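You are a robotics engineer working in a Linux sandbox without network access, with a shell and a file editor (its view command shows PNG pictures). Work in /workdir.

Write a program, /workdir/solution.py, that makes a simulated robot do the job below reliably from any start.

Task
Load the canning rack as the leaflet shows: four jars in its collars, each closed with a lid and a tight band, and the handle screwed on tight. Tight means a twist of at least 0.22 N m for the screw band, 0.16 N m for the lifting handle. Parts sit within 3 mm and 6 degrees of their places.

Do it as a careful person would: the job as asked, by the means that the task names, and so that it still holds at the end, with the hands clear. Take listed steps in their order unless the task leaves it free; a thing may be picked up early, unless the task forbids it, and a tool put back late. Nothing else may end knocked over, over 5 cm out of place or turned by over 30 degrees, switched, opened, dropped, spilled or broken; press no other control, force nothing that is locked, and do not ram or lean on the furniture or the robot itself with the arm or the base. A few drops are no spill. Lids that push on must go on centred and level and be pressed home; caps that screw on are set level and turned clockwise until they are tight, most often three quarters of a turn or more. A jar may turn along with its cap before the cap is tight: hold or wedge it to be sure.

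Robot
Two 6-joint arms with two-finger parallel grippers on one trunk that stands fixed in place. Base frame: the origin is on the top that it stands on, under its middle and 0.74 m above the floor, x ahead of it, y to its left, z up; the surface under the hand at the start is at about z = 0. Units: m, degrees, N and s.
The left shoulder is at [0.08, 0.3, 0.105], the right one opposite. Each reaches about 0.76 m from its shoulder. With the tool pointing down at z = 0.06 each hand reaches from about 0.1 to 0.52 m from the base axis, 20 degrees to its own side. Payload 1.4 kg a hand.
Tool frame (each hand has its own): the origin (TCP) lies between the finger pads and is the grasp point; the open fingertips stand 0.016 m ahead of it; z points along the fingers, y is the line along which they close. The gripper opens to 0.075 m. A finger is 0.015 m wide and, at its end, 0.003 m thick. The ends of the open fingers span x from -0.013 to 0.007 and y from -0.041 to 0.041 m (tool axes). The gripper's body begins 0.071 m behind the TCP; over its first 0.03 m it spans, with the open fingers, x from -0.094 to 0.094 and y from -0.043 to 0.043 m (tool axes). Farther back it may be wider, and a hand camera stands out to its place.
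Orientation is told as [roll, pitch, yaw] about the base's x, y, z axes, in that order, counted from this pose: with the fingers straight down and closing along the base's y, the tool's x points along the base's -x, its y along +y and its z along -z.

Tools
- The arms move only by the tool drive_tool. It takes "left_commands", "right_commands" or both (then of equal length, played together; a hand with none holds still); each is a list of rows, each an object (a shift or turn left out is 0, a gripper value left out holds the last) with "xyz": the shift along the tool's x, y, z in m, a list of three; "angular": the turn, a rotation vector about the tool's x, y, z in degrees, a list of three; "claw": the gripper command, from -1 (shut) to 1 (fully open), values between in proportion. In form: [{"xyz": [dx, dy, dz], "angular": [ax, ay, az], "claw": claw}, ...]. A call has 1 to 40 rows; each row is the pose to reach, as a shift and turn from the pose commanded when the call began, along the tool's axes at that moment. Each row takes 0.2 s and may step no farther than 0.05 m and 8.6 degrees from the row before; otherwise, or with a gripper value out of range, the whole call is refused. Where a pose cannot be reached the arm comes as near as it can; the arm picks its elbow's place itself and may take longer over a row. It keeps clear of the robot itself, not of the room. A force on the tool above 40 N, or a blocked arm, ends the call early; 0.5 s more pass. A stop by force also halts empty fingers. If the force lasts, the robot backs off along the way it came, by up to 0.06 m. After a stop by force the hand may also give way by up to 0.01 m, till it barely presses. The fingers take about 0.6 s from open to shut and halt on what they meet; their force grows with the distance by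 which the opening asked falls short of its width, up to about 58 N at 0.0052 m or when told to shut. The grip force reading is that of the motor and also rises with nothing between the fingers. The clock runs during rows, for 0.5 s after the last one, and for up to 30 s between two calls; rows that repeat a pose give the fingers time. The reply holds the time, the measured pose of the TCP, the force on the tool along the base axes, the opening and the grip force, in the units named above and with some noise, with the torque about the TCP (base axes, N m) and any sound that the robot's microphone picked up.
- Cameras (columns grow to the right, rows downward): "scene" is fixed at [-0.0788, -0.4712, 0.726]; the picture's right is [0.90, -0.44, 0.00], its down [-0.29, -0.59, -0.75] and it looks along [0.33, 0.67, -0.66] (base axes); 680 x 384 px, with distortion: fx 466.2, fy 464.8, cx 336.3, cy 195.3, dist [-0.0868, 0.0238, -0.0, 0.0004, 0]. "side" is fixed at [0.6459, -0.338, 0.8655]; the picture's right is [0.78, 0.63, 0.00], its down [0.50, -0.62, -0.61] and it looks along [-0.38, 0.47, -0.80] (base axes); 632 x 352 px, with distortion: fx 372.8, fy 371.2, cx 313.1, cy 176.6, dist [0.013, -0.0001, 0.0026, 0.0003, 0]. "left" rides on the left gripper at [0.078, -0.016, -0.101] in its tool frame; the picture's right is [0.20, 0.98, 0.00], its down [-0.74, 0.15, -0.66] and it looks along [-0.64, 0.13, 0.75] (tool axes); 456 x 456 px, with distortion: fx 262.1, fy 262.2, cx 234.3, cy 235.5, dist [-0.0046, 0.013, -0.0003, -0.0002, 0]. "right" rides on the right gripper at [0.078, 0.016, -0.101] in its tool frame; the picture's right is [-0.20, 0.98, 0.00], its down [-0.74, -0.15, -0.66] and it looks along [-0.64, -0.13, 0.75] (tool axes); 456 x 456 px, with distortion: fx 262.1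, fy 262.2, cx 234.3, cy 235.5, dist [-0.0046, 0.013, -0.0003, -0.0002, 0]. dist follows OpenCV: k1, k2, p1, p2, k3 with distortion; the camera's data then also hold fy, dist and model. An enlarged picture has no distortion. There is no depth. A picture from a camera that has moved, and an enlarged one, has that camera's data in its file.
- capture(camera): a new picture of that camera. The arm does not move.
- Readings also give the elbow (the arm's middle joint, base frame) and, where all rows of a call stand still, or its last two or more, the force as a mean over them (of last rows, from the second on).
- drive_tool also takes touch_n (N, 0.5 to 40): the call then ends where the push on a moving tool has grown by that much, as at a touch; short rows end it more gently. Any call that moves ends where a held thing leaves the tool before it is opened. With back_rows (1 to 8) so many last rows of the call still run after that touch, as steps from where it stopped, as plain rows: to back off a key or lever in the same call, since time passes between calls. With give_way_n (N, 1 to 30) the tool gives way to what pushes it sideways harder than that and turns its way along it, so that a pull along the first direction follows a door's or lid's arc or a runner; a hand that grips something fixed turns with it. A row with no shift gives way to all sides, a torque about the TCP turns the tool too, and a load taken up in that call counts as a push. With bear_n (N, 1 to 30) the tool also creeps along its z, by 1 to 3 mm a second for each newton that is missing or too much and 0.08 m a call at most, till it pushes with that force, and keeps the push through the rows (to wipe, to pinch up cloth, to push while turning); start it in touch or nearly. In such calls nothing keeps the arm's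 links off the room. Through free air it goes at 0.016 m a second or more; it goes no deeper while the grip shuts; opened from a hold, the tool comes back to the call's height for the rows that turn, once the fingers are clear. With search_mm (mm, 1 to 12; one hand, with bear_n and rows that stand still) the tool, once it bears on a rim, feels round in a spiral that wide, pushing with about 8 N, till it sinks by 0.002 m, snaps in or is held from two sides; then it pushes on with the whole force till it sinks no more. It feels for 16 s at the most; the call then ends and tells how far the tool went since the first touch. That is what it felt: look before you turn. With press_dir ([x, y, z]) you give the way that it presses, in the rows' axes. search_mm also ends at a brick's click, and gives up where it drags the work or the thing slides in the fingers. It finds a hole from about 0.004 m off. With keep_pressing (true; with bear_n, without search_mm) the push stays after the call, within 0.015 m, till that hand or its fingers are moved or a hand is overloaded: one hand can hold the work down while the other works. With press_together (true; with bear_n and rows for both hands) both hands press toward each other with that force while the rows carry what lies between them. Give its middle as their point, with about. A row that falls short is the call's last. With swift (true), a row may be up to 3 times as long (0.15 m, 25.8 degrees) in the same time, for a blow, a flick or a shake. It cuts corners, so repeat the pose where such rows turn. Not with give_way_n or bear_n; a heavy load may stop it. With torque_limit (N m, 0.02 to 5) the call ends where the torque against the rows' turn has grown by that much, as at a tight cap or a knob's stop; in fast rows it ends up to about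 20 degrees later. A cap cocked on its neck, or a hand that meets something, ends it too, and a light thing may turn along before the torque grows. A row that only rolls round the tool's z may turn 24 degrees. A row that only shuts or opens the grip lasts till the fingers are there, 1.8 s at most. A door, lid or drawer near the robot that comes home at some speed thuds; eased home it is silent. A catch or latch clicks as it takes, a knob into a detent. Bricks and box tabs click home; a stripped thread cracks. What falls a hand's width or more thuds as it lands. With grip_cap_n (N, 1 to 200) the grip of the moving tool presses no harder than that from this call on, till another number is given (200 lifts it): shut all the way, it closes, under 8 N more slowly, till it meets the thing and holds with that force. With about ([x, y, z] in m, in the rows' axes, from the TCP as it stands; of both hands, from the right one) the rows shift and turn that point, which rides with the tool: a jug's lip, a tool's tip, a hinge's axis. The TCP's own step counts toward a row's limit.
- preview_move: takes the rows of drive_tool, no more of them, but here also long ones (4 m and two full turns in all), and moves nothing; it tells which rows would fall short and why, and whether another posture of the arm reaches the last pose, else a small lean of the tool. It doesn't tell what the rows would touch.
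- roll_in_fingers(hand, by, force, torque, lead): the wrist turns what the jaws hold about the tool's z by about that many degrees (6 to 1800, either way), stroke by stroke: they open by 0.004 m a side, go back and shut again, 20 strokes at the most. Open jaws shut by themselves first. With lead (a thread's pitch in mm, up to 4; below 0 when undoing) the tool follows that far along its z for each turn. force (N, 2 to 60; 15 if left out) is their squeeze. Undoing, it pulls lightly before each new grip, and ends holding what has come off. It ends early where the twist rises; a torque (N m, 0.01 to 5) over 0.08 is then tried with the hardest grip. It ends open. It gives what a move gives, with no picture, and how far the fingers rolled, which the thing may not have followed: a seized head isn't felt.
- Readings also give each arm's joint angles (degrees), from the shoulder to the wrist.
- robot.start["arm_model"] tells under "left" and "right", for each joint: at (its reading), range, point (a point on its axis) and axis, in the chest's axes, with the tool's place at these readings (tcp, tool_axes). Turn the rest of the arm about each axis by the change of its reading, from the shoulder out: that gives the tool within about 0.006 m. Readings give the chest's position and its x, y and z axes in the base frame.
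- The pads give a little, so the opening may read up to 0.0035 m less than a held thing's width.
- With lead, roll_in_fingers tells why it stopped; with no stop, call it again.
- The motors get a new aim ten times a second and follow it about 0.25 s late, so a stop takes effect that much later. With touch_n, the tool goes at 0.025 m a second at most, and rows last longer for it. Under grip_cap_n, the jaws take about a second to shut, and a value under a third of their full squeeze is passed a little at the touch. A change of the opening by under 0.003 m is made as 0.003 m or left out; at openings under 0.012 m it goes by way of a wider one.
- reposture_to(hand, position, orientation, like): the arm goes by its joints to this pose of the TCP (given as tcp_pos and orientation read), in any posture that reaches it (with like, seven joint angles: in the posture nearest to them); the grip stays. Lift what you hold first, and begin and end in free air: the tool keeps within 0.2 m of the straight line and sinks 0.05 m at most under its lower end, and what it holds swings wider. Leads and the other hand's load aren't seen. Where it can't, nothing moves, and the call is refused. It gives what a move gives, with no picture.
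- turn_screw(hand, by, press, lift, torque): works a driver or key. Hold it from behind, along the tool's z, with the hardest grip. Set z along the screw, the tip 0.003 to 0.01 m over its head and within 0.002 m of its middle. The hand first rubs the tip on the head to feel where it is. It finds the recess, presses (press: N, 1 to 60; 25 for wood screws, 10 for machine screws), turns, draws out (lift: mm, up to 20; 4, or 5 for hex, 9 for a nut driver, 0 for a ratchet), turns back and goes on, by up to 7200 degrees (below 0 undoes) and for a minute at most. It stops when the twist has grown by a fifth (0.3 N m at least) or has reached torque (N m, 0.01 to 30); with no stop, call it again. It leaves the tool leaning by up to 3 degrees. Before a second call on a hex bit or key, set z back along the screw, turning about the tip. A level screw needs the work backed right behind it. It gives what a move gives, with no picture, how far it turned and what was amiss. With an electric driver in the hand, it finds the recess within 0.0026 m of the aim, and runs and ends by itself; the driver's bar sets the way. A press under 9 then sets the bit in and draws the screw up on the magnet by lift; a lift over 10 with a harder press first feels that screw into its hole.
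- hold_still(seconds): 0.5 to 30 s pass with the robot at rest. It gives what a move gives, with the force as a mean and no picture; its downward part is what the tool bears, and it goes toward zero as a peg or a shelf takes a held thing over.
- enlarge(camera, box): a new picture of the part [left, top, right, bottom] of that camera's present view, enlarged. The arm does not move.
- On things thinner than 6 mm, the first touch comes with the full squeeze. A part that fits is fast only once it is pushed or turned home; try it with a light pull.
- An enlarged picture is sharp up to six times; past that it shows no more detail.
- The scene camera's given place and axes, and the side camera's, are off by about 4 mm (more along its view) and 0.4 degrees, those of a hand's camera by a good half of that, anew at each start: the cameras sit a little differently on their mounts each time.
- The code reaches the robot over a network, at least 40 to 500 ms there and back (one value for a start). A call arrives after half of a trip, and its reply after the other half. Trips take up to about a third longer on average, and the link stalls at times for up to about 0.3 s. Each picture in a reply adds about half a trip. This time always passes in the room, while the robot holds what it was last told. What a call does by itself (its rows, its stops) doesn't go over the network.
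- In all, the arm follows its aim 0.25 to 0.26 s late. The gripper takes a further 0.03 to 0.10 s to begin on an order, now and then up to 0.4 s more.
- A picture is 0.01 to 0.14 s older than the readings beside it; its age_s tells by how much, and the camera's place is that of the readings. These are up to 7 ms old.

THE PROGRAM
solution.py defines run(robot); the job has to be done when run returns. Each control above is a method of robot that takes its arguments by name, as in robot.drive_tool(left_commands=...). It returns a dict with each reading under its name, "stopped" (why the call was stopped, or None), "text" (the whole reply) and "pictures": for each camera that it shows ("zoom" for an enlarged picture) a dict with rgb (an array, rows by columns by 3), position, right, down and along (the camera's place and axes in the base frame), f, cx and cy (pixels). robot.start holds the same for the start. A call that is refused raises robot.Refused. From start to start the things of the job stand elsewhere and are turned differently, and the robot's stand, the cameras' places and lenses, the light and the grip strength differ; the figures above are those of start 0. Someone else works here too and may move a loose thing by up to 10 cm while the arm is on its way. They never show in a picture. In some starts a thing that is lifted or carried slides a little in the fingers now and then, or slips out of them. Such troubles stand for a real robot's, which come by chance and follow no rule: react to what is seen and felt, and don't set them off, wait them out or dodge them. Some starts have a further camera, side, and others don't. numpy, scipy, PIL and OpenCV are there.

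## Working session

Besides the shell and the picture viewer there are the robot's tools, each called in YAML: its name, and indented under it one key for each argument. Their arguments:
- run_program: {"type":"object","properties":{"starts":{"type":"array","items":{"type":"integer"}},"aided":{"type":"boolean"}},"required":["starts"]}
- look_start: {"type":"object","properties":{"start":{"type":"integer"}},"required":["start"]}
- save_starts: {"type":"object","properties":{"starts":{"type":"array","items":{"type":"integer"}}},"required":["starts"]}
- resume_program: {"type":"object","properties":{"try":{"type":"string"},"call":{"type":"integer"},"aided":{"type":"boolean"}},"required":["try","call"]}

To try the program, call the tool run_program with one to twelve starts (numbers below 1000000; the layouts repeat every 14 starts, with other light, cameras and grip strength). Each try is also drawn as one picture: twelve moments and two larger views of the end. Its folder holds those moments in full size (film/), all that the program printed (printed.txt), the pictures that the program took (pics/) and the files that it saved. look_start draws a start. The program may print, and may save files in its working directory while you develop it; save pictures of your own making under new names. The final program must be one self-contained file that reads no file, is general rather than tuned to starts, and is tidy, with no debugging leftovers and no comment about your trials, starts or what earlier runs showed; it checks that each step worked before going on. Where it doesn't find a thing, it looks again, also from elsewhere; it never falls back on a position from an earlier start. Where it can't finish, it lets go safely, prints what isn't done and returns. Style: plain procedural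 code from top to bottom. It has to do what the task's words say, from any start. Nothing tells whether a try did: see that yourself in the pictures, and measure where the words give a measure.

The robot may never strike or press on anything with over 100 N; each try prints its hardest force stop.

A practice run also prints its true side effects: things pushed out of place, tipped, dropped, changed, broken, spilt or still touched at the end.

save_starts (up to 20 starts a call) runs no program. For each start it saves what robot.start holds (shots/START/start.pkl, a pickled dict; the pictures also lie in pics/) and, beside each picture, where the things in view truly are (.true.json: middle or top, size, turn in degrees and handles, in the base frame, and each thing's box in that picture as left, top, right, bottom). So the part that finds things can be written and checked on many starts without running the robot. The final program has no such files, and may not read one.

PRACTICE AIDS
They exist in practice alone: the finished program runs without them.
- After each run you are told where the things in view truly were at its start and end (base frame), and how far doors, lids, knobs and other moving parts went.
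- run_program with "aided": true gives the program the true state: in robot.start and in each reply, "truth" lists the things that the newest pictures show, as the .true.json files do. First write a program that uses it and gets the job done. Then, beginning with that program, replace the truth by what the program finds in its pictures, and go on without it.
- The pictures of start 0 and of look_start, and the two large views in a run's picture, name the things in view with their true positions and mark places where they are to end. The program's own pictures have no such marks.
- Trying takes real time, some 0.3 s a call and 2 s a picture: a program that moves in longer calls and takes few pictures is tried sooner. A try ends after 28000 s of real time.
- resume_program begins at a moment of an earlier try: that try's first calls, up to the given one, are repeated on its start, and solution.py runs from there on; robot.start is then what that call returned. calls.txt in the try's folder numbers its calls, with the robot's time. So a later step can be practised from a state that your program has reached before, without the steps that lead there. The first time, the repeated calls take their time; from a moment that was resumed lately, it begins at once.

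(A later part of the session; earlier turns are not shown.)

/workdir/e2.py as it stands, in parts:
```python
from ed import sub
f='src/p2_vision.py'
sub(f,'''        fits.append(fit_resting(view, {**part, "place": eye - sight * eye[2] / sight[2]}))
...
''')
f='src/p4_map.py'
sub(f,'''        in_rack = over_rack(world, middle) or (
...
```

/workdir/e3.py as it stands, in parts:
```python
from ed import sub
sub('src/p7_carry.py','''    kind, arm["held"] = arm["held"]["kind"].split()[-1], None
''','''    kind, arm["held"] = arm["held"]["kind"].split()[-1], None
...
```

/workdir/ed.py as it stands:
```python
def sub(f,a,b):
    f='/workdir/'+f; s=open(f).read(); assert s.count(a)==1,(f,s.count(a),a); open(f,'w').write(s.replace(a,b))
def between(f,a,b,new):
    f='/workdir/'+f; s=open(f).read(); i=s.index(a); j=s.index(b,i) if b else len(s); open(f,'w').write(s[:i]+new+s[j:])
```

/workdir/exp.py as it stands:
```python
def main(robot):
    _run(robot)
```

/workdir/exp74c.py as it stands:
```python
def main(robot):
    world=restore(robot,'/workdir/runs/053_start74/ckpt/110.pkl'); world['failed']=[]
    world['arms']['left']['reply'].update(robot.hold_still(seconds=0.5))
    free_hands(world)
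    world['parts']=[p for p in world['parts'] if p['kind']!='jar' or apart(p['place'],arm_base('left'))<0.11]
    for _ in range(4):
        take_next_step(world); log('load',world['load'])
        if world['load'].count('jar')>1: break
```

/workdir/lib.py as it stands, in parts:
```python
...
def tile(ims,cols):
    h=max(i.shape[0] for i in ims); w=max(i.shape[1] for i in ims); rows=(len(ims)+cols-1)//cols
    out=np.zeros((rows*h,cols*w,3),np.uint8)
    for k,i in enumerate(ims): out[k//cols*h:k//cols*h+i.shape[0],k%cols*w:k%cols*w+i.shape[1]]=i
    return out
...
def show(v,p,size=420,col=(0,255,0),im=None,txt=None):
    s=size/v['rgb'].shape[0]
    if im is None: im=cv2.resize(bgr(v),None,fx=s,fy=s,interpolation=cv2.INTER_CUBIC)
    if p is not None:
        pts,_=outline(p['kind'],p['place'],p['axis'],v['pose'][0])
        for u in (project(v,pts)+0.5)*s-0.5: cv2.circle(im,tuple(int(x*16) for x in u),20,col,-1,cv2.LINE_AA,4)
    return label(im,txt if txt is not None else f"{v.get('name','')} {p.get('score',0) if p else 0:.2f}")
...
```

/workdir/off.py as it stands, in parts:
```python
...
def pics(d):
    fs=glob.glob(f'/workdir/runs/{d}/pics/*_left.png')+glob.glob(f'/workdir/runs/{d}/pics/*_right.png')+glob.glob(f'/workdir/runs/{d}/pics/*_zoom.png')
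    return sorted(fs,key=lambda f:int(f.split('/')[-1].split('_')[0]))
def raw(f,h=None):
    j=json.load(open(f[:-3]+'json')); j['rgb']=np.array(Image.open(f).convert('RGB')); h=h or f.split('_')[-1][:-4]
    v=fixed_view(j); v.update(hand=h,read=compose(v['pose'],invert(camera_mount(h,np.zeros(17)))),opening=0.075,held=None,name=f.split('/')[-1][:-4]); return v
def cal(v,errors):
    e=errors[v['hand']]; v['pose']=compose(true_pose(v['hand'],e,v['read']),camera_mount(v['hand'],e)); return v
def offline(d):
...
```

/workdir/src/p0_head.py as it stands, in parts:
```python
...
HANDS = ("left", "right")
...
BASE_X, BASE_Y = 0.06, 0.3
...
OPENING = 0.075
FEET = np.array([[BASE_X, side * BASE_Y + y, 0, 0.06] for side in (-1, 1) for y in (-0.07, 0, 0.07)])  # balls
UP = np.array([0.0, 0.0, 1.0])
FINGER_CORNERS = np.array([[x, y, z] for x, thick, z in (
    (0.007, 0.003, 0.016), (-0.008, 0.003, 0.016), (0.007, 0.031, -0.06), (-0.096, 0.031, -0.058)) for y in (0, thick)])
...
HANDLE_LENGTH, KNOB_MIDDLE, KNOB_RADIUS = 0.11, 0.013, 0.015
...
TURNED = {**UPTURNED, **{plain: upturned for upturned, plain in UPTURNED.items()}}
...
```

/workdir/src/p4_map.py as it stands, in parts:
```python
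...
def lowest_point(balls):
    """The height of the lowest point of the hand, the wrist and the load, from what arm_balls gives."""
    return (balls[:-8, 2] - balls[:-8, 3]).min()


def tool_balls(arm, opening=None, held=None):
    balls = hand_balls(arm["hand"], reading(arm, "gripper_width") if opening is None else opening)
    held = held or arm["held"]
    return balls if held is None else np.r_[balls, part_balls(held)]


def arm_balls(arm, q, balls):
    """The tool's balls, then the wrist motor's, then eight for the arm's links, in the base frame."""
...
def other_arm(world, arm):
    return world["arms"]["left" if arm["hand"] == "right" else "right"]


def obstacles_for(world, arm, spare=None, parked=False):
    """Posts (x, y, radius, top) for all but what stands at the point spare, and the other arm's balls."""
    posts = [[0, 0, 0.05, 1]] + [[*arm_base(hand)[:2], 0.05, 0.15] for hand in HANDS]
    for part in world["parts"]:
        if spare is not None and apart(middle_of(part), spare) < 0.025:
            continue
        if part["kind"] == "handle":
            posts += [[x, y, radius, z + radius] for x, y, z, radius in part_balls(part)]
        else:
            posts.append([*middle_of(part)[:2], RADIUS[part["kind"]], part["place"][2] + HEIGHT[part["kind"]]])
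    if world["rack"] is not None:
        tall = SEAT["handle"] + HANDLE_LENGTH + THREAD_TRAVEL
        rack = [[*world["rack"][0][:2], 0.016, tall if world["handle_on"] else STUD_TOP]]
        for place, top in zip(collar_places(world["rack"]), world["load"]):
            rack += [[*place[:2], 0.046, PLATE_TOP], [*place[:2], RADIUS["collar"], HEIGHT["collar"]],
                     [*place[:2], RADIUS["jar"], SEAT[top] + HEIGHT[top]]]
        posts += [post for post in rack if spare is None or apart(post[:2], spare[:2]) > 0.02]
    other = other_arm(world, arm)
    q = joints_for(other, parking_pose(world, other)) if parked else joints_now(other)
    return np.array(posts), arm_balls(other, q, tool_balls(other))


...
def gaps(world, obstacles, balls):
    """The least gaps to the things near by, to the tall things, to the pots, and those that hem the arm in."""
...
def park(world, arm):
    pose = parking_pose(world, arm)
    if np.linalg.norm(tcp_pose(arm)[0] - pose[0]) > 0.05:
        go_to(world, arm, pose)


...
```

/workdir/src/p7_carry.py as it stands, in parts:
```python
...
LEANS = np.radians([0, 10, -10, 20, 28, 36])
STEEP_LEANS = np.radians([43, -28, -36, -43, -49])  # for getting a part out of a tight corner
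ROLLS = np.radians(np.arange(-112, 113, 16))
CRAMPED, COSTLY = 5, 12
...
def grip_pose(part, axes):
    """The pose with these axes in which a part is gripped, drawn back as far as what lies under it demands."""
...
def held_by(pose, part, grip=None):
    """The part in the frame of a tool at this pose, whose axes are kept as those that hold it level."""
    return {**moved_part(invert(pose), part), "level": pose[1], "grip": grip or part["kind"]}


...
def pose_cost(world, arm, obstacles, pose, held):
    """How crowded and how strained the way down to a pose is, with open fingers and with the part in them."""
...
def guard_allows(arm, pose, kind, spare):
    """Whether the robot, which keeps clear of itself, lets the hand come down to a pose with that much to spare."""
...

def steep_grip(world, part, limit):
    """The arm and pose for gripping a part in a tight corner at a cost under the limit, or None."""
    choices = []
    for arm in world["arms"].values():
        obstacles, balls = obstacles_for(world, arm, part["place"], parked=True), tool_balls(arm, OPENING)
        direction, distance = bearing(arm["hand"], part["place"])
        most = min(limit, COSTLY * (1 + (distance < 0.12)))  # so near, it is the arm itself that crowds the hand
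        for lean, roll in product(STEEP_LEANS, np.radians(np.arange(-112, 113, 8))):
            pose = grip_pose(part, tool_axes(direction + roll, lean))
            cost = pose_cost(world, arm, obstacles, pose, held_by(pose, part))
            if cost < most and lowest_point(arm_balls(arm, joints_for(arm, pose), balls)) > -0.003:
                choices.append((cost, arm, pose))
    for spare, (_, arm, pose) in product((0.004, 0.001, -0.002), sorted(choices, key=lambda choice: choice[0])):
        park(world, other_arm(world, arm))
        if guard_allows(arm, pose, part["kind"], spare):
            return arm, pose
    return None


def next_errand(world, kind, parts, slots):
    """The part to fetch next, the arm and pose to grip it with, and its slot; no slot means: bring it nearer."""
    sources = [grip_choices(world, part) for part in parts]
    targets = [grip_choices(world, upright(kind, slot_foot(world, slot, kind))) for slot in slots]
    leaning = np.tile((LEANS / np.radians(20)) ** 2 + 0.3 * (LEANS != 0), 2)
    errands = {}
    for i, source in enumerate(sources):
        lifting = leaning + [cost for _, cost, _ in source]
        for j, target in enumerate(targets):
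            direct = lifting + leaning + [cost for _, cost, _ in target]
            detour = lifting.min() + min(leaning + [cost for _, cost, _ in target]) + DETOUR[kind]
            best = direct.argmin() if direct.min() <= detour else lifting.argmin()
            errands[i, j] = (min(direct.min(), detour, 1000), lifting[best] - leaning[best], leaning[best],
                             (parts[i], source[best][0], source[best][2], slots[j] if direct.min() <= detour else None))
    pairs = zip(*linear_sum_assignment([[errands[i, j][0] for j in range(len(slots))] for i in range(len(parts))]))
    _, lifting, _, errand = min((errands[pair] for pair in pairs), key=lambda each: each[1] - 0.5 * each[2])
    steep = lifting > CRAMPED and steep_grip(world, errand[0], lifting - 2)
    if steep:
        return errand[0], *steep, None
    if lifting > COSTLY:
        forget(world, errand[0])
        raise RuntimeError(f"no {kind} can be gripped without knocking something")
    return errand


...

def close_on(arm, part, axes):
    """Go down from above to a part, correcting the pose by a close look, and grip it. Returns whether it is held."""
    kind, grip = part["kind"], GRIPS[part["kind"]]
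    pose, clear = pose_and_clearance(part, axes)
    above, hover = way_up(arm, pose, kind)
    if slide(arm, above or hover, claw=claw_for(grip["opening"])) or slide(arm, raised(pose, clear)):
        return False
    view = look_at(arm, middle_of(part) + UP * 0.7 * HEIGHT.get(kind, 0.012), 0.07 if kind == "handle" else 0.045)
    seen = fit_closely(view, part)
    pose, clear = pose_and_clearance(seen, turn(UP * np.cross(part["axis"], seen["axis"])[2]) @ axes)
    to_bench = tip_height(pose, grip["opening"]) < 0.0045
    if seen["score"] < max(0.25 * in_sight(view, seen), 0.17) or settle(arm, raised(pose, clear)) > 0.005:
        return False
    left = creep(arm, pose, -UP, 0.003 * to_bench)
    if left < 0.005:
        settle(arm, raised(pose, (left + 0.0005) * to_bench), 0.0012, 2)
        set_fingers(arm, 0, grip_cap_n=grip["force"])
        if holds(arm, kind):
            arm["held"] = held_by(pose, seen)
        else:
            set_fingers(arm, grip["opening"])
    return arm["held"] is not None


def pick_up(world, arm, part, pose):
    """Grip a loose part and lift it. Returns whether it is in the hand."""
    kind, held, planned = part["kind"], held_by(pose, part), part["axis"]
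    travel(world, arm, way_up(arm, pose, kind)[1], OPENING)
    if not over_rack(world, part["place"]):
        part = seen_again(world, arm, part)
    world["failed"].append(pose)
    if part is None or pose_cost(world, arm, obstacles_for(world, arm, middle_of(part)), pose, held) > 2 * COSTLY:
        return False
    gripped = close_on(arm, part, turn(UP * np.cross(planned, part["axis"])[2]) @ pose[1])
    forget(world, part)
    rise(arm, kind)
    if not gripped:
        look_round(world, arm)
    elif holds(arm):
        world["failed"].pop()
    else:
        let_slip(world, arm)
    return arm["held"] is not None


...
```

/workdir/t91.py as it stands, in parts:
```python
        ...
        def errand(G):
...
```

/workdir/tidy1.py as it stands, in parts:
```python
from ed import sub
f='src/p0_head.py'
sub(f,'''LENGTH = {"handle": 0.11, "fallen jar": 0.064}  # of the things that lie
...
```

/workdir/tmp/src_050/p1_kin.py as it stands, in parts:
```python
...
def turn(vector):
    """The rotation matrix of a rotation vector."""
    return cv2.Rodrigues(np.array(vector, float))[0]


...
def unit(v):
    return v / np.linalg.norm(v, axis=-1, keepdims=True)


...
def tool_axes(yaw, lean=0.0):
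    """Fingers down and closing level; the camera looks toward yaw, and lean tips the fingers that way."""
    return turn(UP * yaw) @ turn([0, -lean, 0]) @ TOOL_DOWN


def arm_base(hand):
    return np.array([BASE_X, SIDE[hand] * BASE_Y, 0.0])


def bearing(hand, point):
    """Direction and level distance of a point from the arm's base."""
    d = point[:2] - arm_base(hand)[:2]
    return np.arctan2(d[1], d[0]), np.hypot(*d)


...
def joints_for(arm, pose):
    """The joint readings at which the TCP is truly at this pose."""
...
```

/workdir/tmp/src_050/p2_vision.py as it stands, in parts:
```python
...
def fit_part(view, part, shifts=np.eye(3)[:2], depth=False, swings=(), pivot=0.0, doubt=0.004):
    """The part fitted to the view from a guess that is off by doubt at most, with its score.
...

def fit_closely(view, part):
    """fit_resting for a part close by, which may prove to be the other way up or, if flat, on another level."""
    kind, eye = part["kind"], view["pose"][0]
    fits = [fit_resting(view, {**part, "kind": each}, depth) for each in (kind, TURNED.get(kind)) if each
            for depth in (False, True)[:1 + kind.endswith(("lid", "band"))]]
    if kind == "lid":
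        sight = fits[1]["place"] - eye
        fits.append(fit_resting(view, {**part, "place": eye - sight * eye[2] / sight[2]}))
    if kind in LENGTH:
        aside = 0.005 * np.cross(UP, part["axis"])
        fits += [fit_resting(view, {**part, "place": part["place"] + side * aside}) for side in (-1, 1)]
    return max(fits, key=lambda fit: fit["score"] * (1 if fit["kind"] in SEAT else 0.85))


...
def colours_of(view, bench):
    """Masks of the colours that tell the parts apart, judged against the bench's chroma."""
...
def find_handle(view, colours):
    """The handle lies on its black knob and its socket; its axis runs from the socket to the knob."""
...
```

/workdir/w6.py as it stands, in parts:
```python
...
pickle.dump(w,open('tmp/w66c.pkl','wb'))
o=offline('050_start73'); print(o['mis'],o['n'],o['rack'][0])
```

```bash
cd /workdir && grep -n "fit_closely\|close_on(" src/*.py && python - <<'E'
from ed import *
f='src/p7_carry.py'
sub(f,'[43, -28, -36, -43, -49])','[43, -28, -36, -44])')
between(f,'def steep_grip(','def next_errand(','''def steep_grip(world, part, limit):
    """The arm and pose for gripping a part in a tight corner at a cost under the limit, or None.

    The hand has to clear all other things; how near it may come to the robot itself is left to the robot's guard.
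    """
    choices = []
    for arm in world["arms"].values():
        posts, other = obstacles_for(world, arm, part["place"], parked=True)
        for lean, roll in product(STEEP_LEANS, np.radians(np.arange(-112, 113, 8))):
            pose = grip_pose(part, tool_axes(bearing(arm["hand"], part["place"])[0] + roll, lean))
            cost = pose_cost(world, arm, (posts, other), pose, held_by(pose, part))
            balls = arm_balls(arm, joints_for(arm, pose), tool_balls(arm, OPENING))
            to_others = min(gaps(world, (posts[len(OWN_POSTS):], other), balls)[:3])
            if cost < limit and to_others > 0 and lowest_point(balls) > -0.003:
                choices.append((cost, arm, pose))
    for spare, (_, arm, pose) in product((0.004, 0, -0.004), sorted(choices, key=lambda choice: choice[0])):
        park(world, other_arm(world, arm))
        if guard_allows(arm, pose, part["kind"], spare):
            return arm, pose
    return None


''')
sub(f,'steep_grip(world, errand[0], lifting - 2)','steep_grip(world, errand[0], min(lifting - 2, 2 * COSTLY))')
sub('src/p4_map.py','''    posts = [[0, 0, 0.05, 1]] + [[*arm_base(hand)[:2], 0.05, 0.15] for hand in HANDS]
''','''    posts = list(OWN_POSTS)
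''')
sub('src/p0_head.py','''UP = np.array([0.0, 0.0, 1.0])
''','''OWN_POSTS = [[0, 0, 0.05, 1], [BASE_X, BASE_Y, 0.05, 0.15], [BASE_X, -BASE_Y, 0.05, 0.15]]  # x, y, radius, top
UP = np.array([0.0, 0.0, 1.0])
''')
sub(f,'def close_on(arm, part, axes):','def close_on(arm, part, axes, fell):')
sub(f,'seen = fit_closely(view, part)','seen = fit_closely(view, part, fell)')
sub(f,'''    gripped = close_on(arm, part, turn(UP * np.cross(planned, part["axis"])[2]) @ pose[1])
''','''    axes = turn(UP * np.cross(planned, part["axis"])[2]) @ pose[1]
    gripped = close_on(arm, part, axes, kind.split()[-1] in world["lost"])
''')
f='src/p2_vision.py'
sub(f,'''def fit_closely(view, part):
    """fit_resting for a part close by, which may prove to be the other way up or, if flat, on another level."""''',
'''def fit_closely(view, part, fell):
    """fit_resting for a part close by. A flat one may be on another level; one that fell, the other way up."""''')
sub(f,'for each in (kind, TURNED.get(kind)) if each\n','for each in (kind, fell and TURNED.get(kind)) if each\n')
E
awk 'length>120' src/*.py; ./mk.sh exp74c.py
cat > w7.py <<'E'
from off import *
d='050_start73'; o=offline(d)
fs=pics(d); nums=[int(f.split('/')[-1].split('_')[0]) for f in fs]
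def tilted(view,part,tilts):
    knob=part['place']+part['axis']*(HANDLE_LENGTH-KNOB_MIDDLE); out=[]
    flat=unit(part['axis']*[1,1,0])
    return knob,flat
ims=[]
for n in (1460,1463,2051,2054,2173,2176,2303,2306,2389,2392):
    f=fs[nums.index(n)]; v=cal(raw(f,'right'),o['errors'])
    if not f.endswith('zoom.png'):
        c=colours_of(v,o['chroma']['right']); hs=find_handle(v,c); print(n,'find',[(h['place'],h['axis'],round(h['score'],2)) for h in hs])
        if hs: h=max(hs,key=lambda h:h['score'])
    else: v['opening']=0.03
    lv=fit_closely(v,h,False)
    knob=h['place']+h['axis']*(HANDLE_LENGTH-KNOB_MIDDLE); eye=v['pose'][0]
    best=[]
    for up in (0.012,0.024,0.036):
        s=h['place']; s=s+(eye-s)*up/(eye[2]-s[2]); ax=unit(knob-s)
        g={**h,'axis':ax,'place':knob-ax*(HANDLE_LENGTH-KNOB_MIDDLE)}
        best.append(fit_part(v,g,swings=[np.cross(UP,ax),UP],pivot=HANDLE_LENGTH-KNOB_MIDDLE))
    b=max(best,key=lambda b:b['score'])
    print('   level',round(lv['score'],2),lv['place'],'tilted',[round(x['score'],2) for x in best],b['place'],b['axis'])
    im=show(v,lv,300,(0,0,255)); ims.append(show(v,b,300,im=im,txt=''))
cv2.imwrite('tmp/f73.png',tile(ims,5))
E
python w7.py
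```

```text
src/p2_vision.py:302:def fit_closely(view, part):
src/p7_carry.py:213:def close_on(arm, part, axes):
src/p7_carry.py:221:    seen = fit_closely(view, part)
src/p7_carry.py:246:    gripped = close_on(arm, part, turn(UP * np.cross(planned, part["axis"])[2]) @ pose[1])
1460 find [(array([ 0.288, -0.066,  0.009]), array([-0.223,  0.973,  0.06 ]), np.float64(0.49))]
   level 0.49 [ 0.288 -0.066  0.009] tilted [np.float64(0.47), np.float64(0.53), np.float64(0.53)] [ 0.287 -0.062  0.034] [-0.213  0.957 -0.198]
   level 0.22 [ 0.294 -0.061  0.009] tilted [np.float64(0.28), np.float64(0.47), np.float64(0.48)] [ 0.287 -0.062  0.036] [-0.215  0.951 -0.22 ]
2051 find []
   level 0.2 [ 0.299 -0.061  0.009] tilted [np.float64(0.38), np.float64(0.51), np.float64(0.36)] [ 0.289 -0.06   0.034] [-0.223  0.955 -0.198]
   level 0.09 [ 0.295 -0.067  0.009] tilted [np.float64(0.08), np.float64(0.11), np.float64(0.15)] [ 0.29  -0.067  0.041] [-0.203  0.941 -0.269]
2173 find []
   level 0.34 [ 0.285 -0.062  0.009] tilted [np.float64(0.27), np.float64(0.28), np.float64(0.17)] [ 0.29  -0.061  0.034] [-0.272  0.942 -0.195]
   level 0.16 [ 0.286 -0.066  0.009] tilted [np.float64(0.14), np.float64(0.2), np.float64(0.12)] [ 0.289 -0.061  0.034] [-0.258  0.945 -0.2  ]
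2303 find []
   level 0.32 [ 0.284 -0.066  0.009] tilted [np.float64(0.22), np.float64(0.28), np.float64(0.29)] [ 0.292 -0.063  0.041] [-0.253  0.93  -0.267]
   level 0.09 [ 0.286 -0.067  0.009] tilted [np.float64(0.08), np.float64(0.06), np.float64(0.08)] [ 0.295 -0.061  0.042] [-0.322  0.903 -0.283]
2389 find []
   level 0.12 [ 0.296 -0.061  0.009] tilted [np.float64(0.14), np.float64(0.12), np.float64(0.11)] [ 0.29  -0.06   0.021] [-0.282  0.958 -0.059]
   level 0.05 [ 0.281 -0.067  0.009] tilted [np.float64(0.06), np.float64(0.06), np.float64(0.06)] [ 0.278 -0.061  0.05 ] [-0.118  0.925 -0.362]
```

resume_program:
  try: "053_start74"
  call: 233
  aided: true

```text
start 74: the program ran to its end; ended at 557 s after 77 calls; force stops 0; side effects: none; picture: runs/059_start74/film.png
truly, at the start (base frame, m): canning rack middle [0.328, 0.231, 0.012], turned -4.0 degrees; currant jelly jar middle [0.124, 0.168, 0.032], turned 58.0 degrees; sealing lid middle [0.3, 0.453, 0.026], turned -98.0 degrees; currant jelly jar middle [0.183, 0.374, 0.032], turned 57.0 degrees; sealing lid middle [0.288, 0.37, 0.026], turned -98.0 degrees; currant jelly jar middle [0.083, -0.061, 0.032], turned 176.0 degrees; sealing lid middle [0.273, -0.08, 0.026], turned -115.0 degrees; currant jelly jar middle [0.398, -0.165, 0.032], turned 87.0 degrees; sealing lid middle [0.238, -0.157, 0.026], turned -115.0 degrees; lifting handle middle [0.146, -0.182, 0.012], turned 178.0 degrees; screw band middle [0.07, 0.466, 0.007], turned -37.0 degrees; screw band middle [0.421, 0.467, 0.007], turned 97.0 degrees; screw band middle [0.207, 0.044, 0.007], turned -105.0 degrees; screw band middle [0.55, -0.085, 0.007], turned 163.0 degrees; lid stand middle [0.294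, 0.412, 0.012], turned -98.0 degrees; enamel canning pot middle [0.585, -0.3, 0.083], turned -90.0 degrees
truly, at the end (base frame, m): canning rack middle [0.328, 0.231, 0.012], turned -4.0 degrees; currant jelly jar middle [0.124, 0.168, 0.032], turned 58.0 degrees; sealing lid middle [0.3, 0.453, 0.026], turned -98.0 degrees; currant jelly jar middle [0.284, 0.28, 0.036], turned 99.0 degrees; sealing lid middle [0.288, 0.37, 0.026], turned -98.0 degrees; currant jelly jar middle [0.37, 0.183, 0.036], turned 83.0 degrees; sealing lid middle [0.273, -0.08, 0.026], turned -115.0 degrees; currant jelly jar middle [0.398, -0.165, 0.032], turned 87.0 degrees; sealing lid middle [0.238, -0.157, 0.026], turned -115.0 degrees; lifting handle middle [0.146, -0.182, 0.012], turned 178.0 degrees; screw band middle [0.07, 0.466, 0.007], turned -37.0 degrees; screw band middle [0.421, 0.467, 0.007], turned 97.0 degrees; screw band middle [0.207, 0.044, 0.007], turned -105.0 degrees; screw band middle [0.55, -0.085, 0.007], turned 163.0 degrees; lid stand middle [0.294, 0.412, 0.012], turned -98.0 degrees; lid stand middle [0.256, -0.119, 0.012], turned -115.0 degrees
```

```bash
cd /workdir; grep -v "^  File\|^    " runs/059_start74/log.txt | cut -c1-200 | head -60
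```

```text
[ 112  465.1] CKPT 112 ['collar', 'collar', 'collar', 'jar']
[ 142  465.1]   guard True -0.004 l [132.8 336.4  44. ] q [ 32.   8. 133.  72.   1.  -3.] lean 36
[ 142  465.1] errand jar [130.4 334.7   0. ] l [132.8 336.4  44. ] q [ 32.   8. 133.  72.   1.  -3.] lean 36 slot None cpu 3.4
[ 147  485.7]   fit jar@[137.3 326.1   0. ] sc 0.26 err [ 2.2 -4.4  0. ] tilt 0 yaw 61.0 moved [-2.7 -3.4  0. ]
[ 152  496.1] pick_up True l [173.2 351.7 133.1] q [ 32. -13. 117.  84.   5.  -0.] lean 12 F [0.2, -0.2, -2.3] M [0.02, -0.01, 0.02] w 0.0554 g 21.1
[ 152  496.1] set_aside
[ 152  496.1]     carry [[-143.0, 120.0], [-137.0, 317.0]]
[ 154  501.5]   lower to l [238.  542.1  44. ] q [ 76.  29. 100.  68.  28. -52.] lean 36
[ 159  508.1]     settle left 1.3
[ 160  509.9]   left -1.1 l [238.8 541.7  42.9] q [ 76.  29. 100.  68.  29. -52.] lean 36 F [-0.9, 1.7, 2.5] M [0.06, 0.19, -0.04] w 0.0554 g 21.2
[ 163  513.8] load ['collar', 'collar', 'collar', 'jar']
[ 163  513.8] CKPT 163 ['collar', 'collar', 'collar', 'jar']
[ 163  513.8] errand jar [232.4 548.    0. ] l [232.4 548.   45. ] q [ 55.  18. 101.  57.  -1.  -0.] lean 0 slot 1 cpu 2.5
[ 168  525.9]   fit jar@[240.7 542.    0. ] sc 0.67 err [0.6 0.4 0. ] tilt 0 yaw 160.0 moved [-0.1  0.2  0. ]
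[ 173  536.2] pick_up True l [242.2 544.9 132.5] q [54. 16. 83. 77. -1. -3.] lean 0 F [-1.9, -2.1, -3.5] M [0.01, -0.05, -0.01] w 0.0551 g 20.5
[ 173  536.2]     carry [[-90.0, 321.0], [-20.0, 108.0]]
[ 175  539.4]   track_rack [313.5 233.4   0. ] [-2.6  1.9]
[ 176  539.4]   fit collar@[271.4 282.3   0. ] sc 0.62 moved [0.6 0.2 0. ]
[ 177  542.4]   held [ 0.  0. 45.]
[ 178  542.4]     fit jar@[273.2 277.4  87.7] sc 0.40 err [ 1.2  1.  -1.3] tilt 0 yaw 99.0 moved [-0.3  0.1  0.6]
[ 178  542.4]     fit jar@[273.3 277.5  87.5] sc 0.39 err [ 1.3  1.  -1.5] tilt 0 yaw 99.0 moved [-2.2  0.3  2.4]
[ 178  542.4]     fit jar@[273.3 277.5  87.5] sc 0.40 err [ 1.3  1.  -1.5] tilt 0 yaw 99.0 moved [-0.2  0.1 -1.6]
[ 178  542.4]   held [ 0.2  0.1 46.6]
[ 179  544.6]   lower to l [271.5 282.2  50.6] q [ -5.  -1. 123.  55.  -0.  -1.] lean 0
[ 184  552.5]   left -1.3 l [272.2 280.4  49.2] q [ -6.  -1. 123.  55.  -0.  -1.] lean 0 F [-0.7, 0.2, 0.5] M [-0.05, 0.03, -0.02] w 0.0551 g 21.3
[ 187  556.0]     fit jar@[271.9 281.    4. ] sc 0.52 err [-0.2  0.4  0. ] tilt 0 yaw 99.0 moved [ 0.5 -0.4  0. ]
[ 187  556.0]   sits True
[ 187  556.0] put_in_slot True
[ 187  556.0] load ['collar', 'jar', 'collar', 'jar']
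[ 187  556.0] END
```

View /workdir/tmp/f73.png

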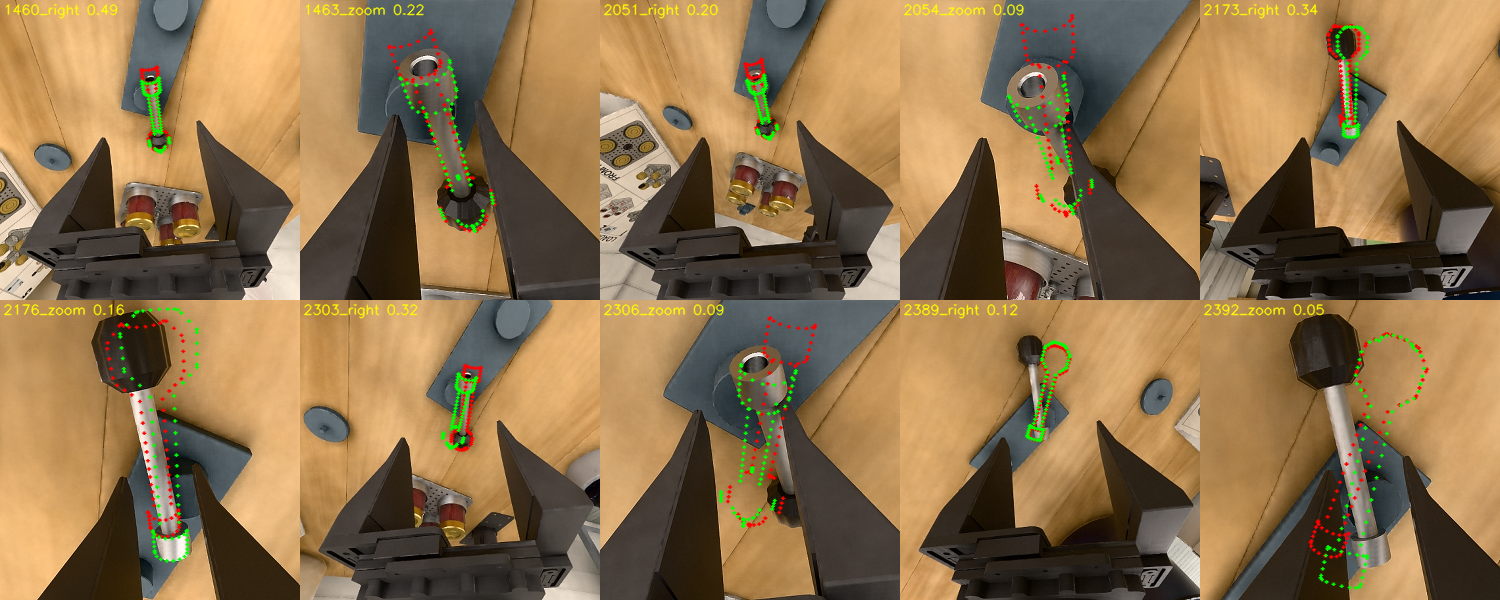

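```bash
cd /workdir && ls src && cat mk.sh && wc -l src/* && diff -r src tmp/src_050
```

```text
p0_head.py
p1_kin.py
p2_vision.py
p3_motion.py
p4_map.py
p5_calib.py
p6_survey.py
p7_carry.py
p7b_pass.py
p8_screw.py
p9_run.py
#!/bin/sh
# usage: mk.sh exp.py  -> dev build ; mk.sh -> final build
cd /workdir
if [ -n "$1" ]; then cat src/p*.py dev.py "$@" > solution.py; else cat src/p*.py > solution.py; fi
python3 -m py_compile solution.py
    97 src/p0_head.py
   108 src/p1_kin.py
   461 src/p2_vision.py
   151 src/p3_motion.py
   331 src/p4_map.py
    97 src/p5_calib.py
   154 src/p6_survey.py
   448 src/p7_carry.py
   106 src/p7b_pass.py
   271 src/p8_screw.py
    72 src/p9_run.py
  2296 total
diff -r src/p0_head.py tmp/src_050/p0_head.py
34d33
< OWN_POSTS = [[0, 0, 0.05, 1], [BASE_X, BASE_Y, 0.05, 0.15], [BASE_X, -BASE_Y, 0.05, 0.15]]  # x, y, radius, top
diff -r src/p2_vision.py tmp/src_050/p2_vision.py
302,303c302,303
< def fit_closely(view, part, fell):
<     """fit_resting for a part close by. A flat one may be on another level; one that fell, the other way up."""
---
> def fit_closely(view, part):
>     """fit_resting for a part close by, which may prove to be the other way up or, if flat, on another level."""
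305c305
<     fits = [fit_resting(view, {**part, "kind": each}, depth) for each in (kind, fell and TURNED.get(kind)) if each
---
>     fits = [fit_resting(view, {**part, "kind": each}, depth) for each in (kind, TURNED.get(kind)) if each
diff -r src/p4_map.py tmp/src_050/p4_map.py
201c201
<     posts = list(OWN_POSTS)
---
>     posts = [[0, 0, 0.05, 1]] + [[*arm_base(hand)[:2], 0.05, 0.15] for hand in HANDS]
diff -r src/p7_carry.py tmp/src_050/p7_carry.py
6d5
< STEEP_LEANS = np.radians([43, -28, -36, -44])  # for getting a part out of a tight corner
8c7
< CRAMPED, COSTLY = 5, 12
---
> COSTLY = 12
42,47c41,42
<     hover = at_height(pose[0] + back, height), pose[1]
<     if not reaches(arm, hover):  # at that height the wrist cannot keep the fingers slanting far toward the arm's base
<         outward = turn(UP * bearing(arm["hand"], pose[0])[0])[:, 0]
<         tip = max(-np.arcsin(pose[1][:, 2] @ outward) - np.radians(10), 0)
<         hover = hover[0], turn(tip * np.cross(outward, UP)) @ pose[1]
<     return next((each for each in above if reaches(arm, each, 0.04)), None), within_reach(arm, hover)
---
>     return (next((each for each in above if reaches(arm, each, 0.04)), None),
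>             within_reach(arm, (at_height(pose[0] + back, height), pose[1])))
82,112d76
< def guard_allows(arm, pose, kind, spare):
<     """Whether the robot, which keeps clear of itself, lets the hand come down to a pose with that much to spare."""
<     hand = arm["hand"]
<     beyond = pose[0] + spare * unit(arm_base(hand) - pose[0]), pose[1]
<     rows = [row_to(read_pose(arm["reply"], hand), forward(hand, joints_for(arm, each)))
<             for each in (*way_up(arm, pose, kind)[::-1], beyond)]
<     return f"{hand} hand would fall short" not in arm["robot"].preview_move(**{hand + "_commands": rows})
< 
< 
< def steep_grip(world, part, limit):
<     """The arm and pose for gripping a part in a tight corner at a cost under the limit, or None.
< 
<     The hand has to clear all other things; how near it may come to the robot itself is left to the robot's guard.
<     """
<     choices = []
<     for arm in world["arms"].values():
<         posts, other = obstacles_for(world, arm, part["place"], parked=True)
<         for lean, roll in product(STEEP_LEANS, np.radians(np.arange(-112, 113, 8))):
<             pose = grip_pose(part, tool_axes(bearing(arm["hand"], part["place"])[0] + roll, lean))
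<             cost = pose_cost(world, arm, (posts, other), pose, held_by(pose, part))
<             balls = arm_balls(arm, joints_for(arm, pose), tool_balls(arm, OPENING))
<             to_others = min(gaps(world, (posts[len(OWN_POSTS):], other), balls)[:3])
<             if cost < limit and to_others > 0 and lowest_point(balls) > -0.003:
<                 choices.append((cost, arm, pose))
<     for spare, (_, arm, pose) in product((0.004, 0, -0.004), sorted(choices, key=lambda choice: choice[0])):
<         park(world, other_arm(world, arm))
<         if guard_allows(arm, pose, part["kind"], spare):
<             return arm, pose
<     return None
< 
< 
129,131d92
<     steep = lifting > CRAMPED and steep_grip(world, errand[0], min(lifting - 2, 2 * COSTLY))
<     if steep:
<         return errand[0], *steep, None
216c177
< def close_on(arm, part, axes, fell):
---
> def close_on(arm, part, axes):
224c185
<     seen = fit_closely(view, part, fell)
---
>     seen = fit_closely(view, part)
249,250c210
<     axes = turn(UP * np.cross(planned, part["axis"])[2]) @ pose[1]
<     gripped = close_on(arm, part, axes, kind.split()[-1] in world["lost"])
---
>     gripped = close_on(arm, part, turn(UP * np.cross(planned, part["axis"])[2]) @ pose[1])
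```

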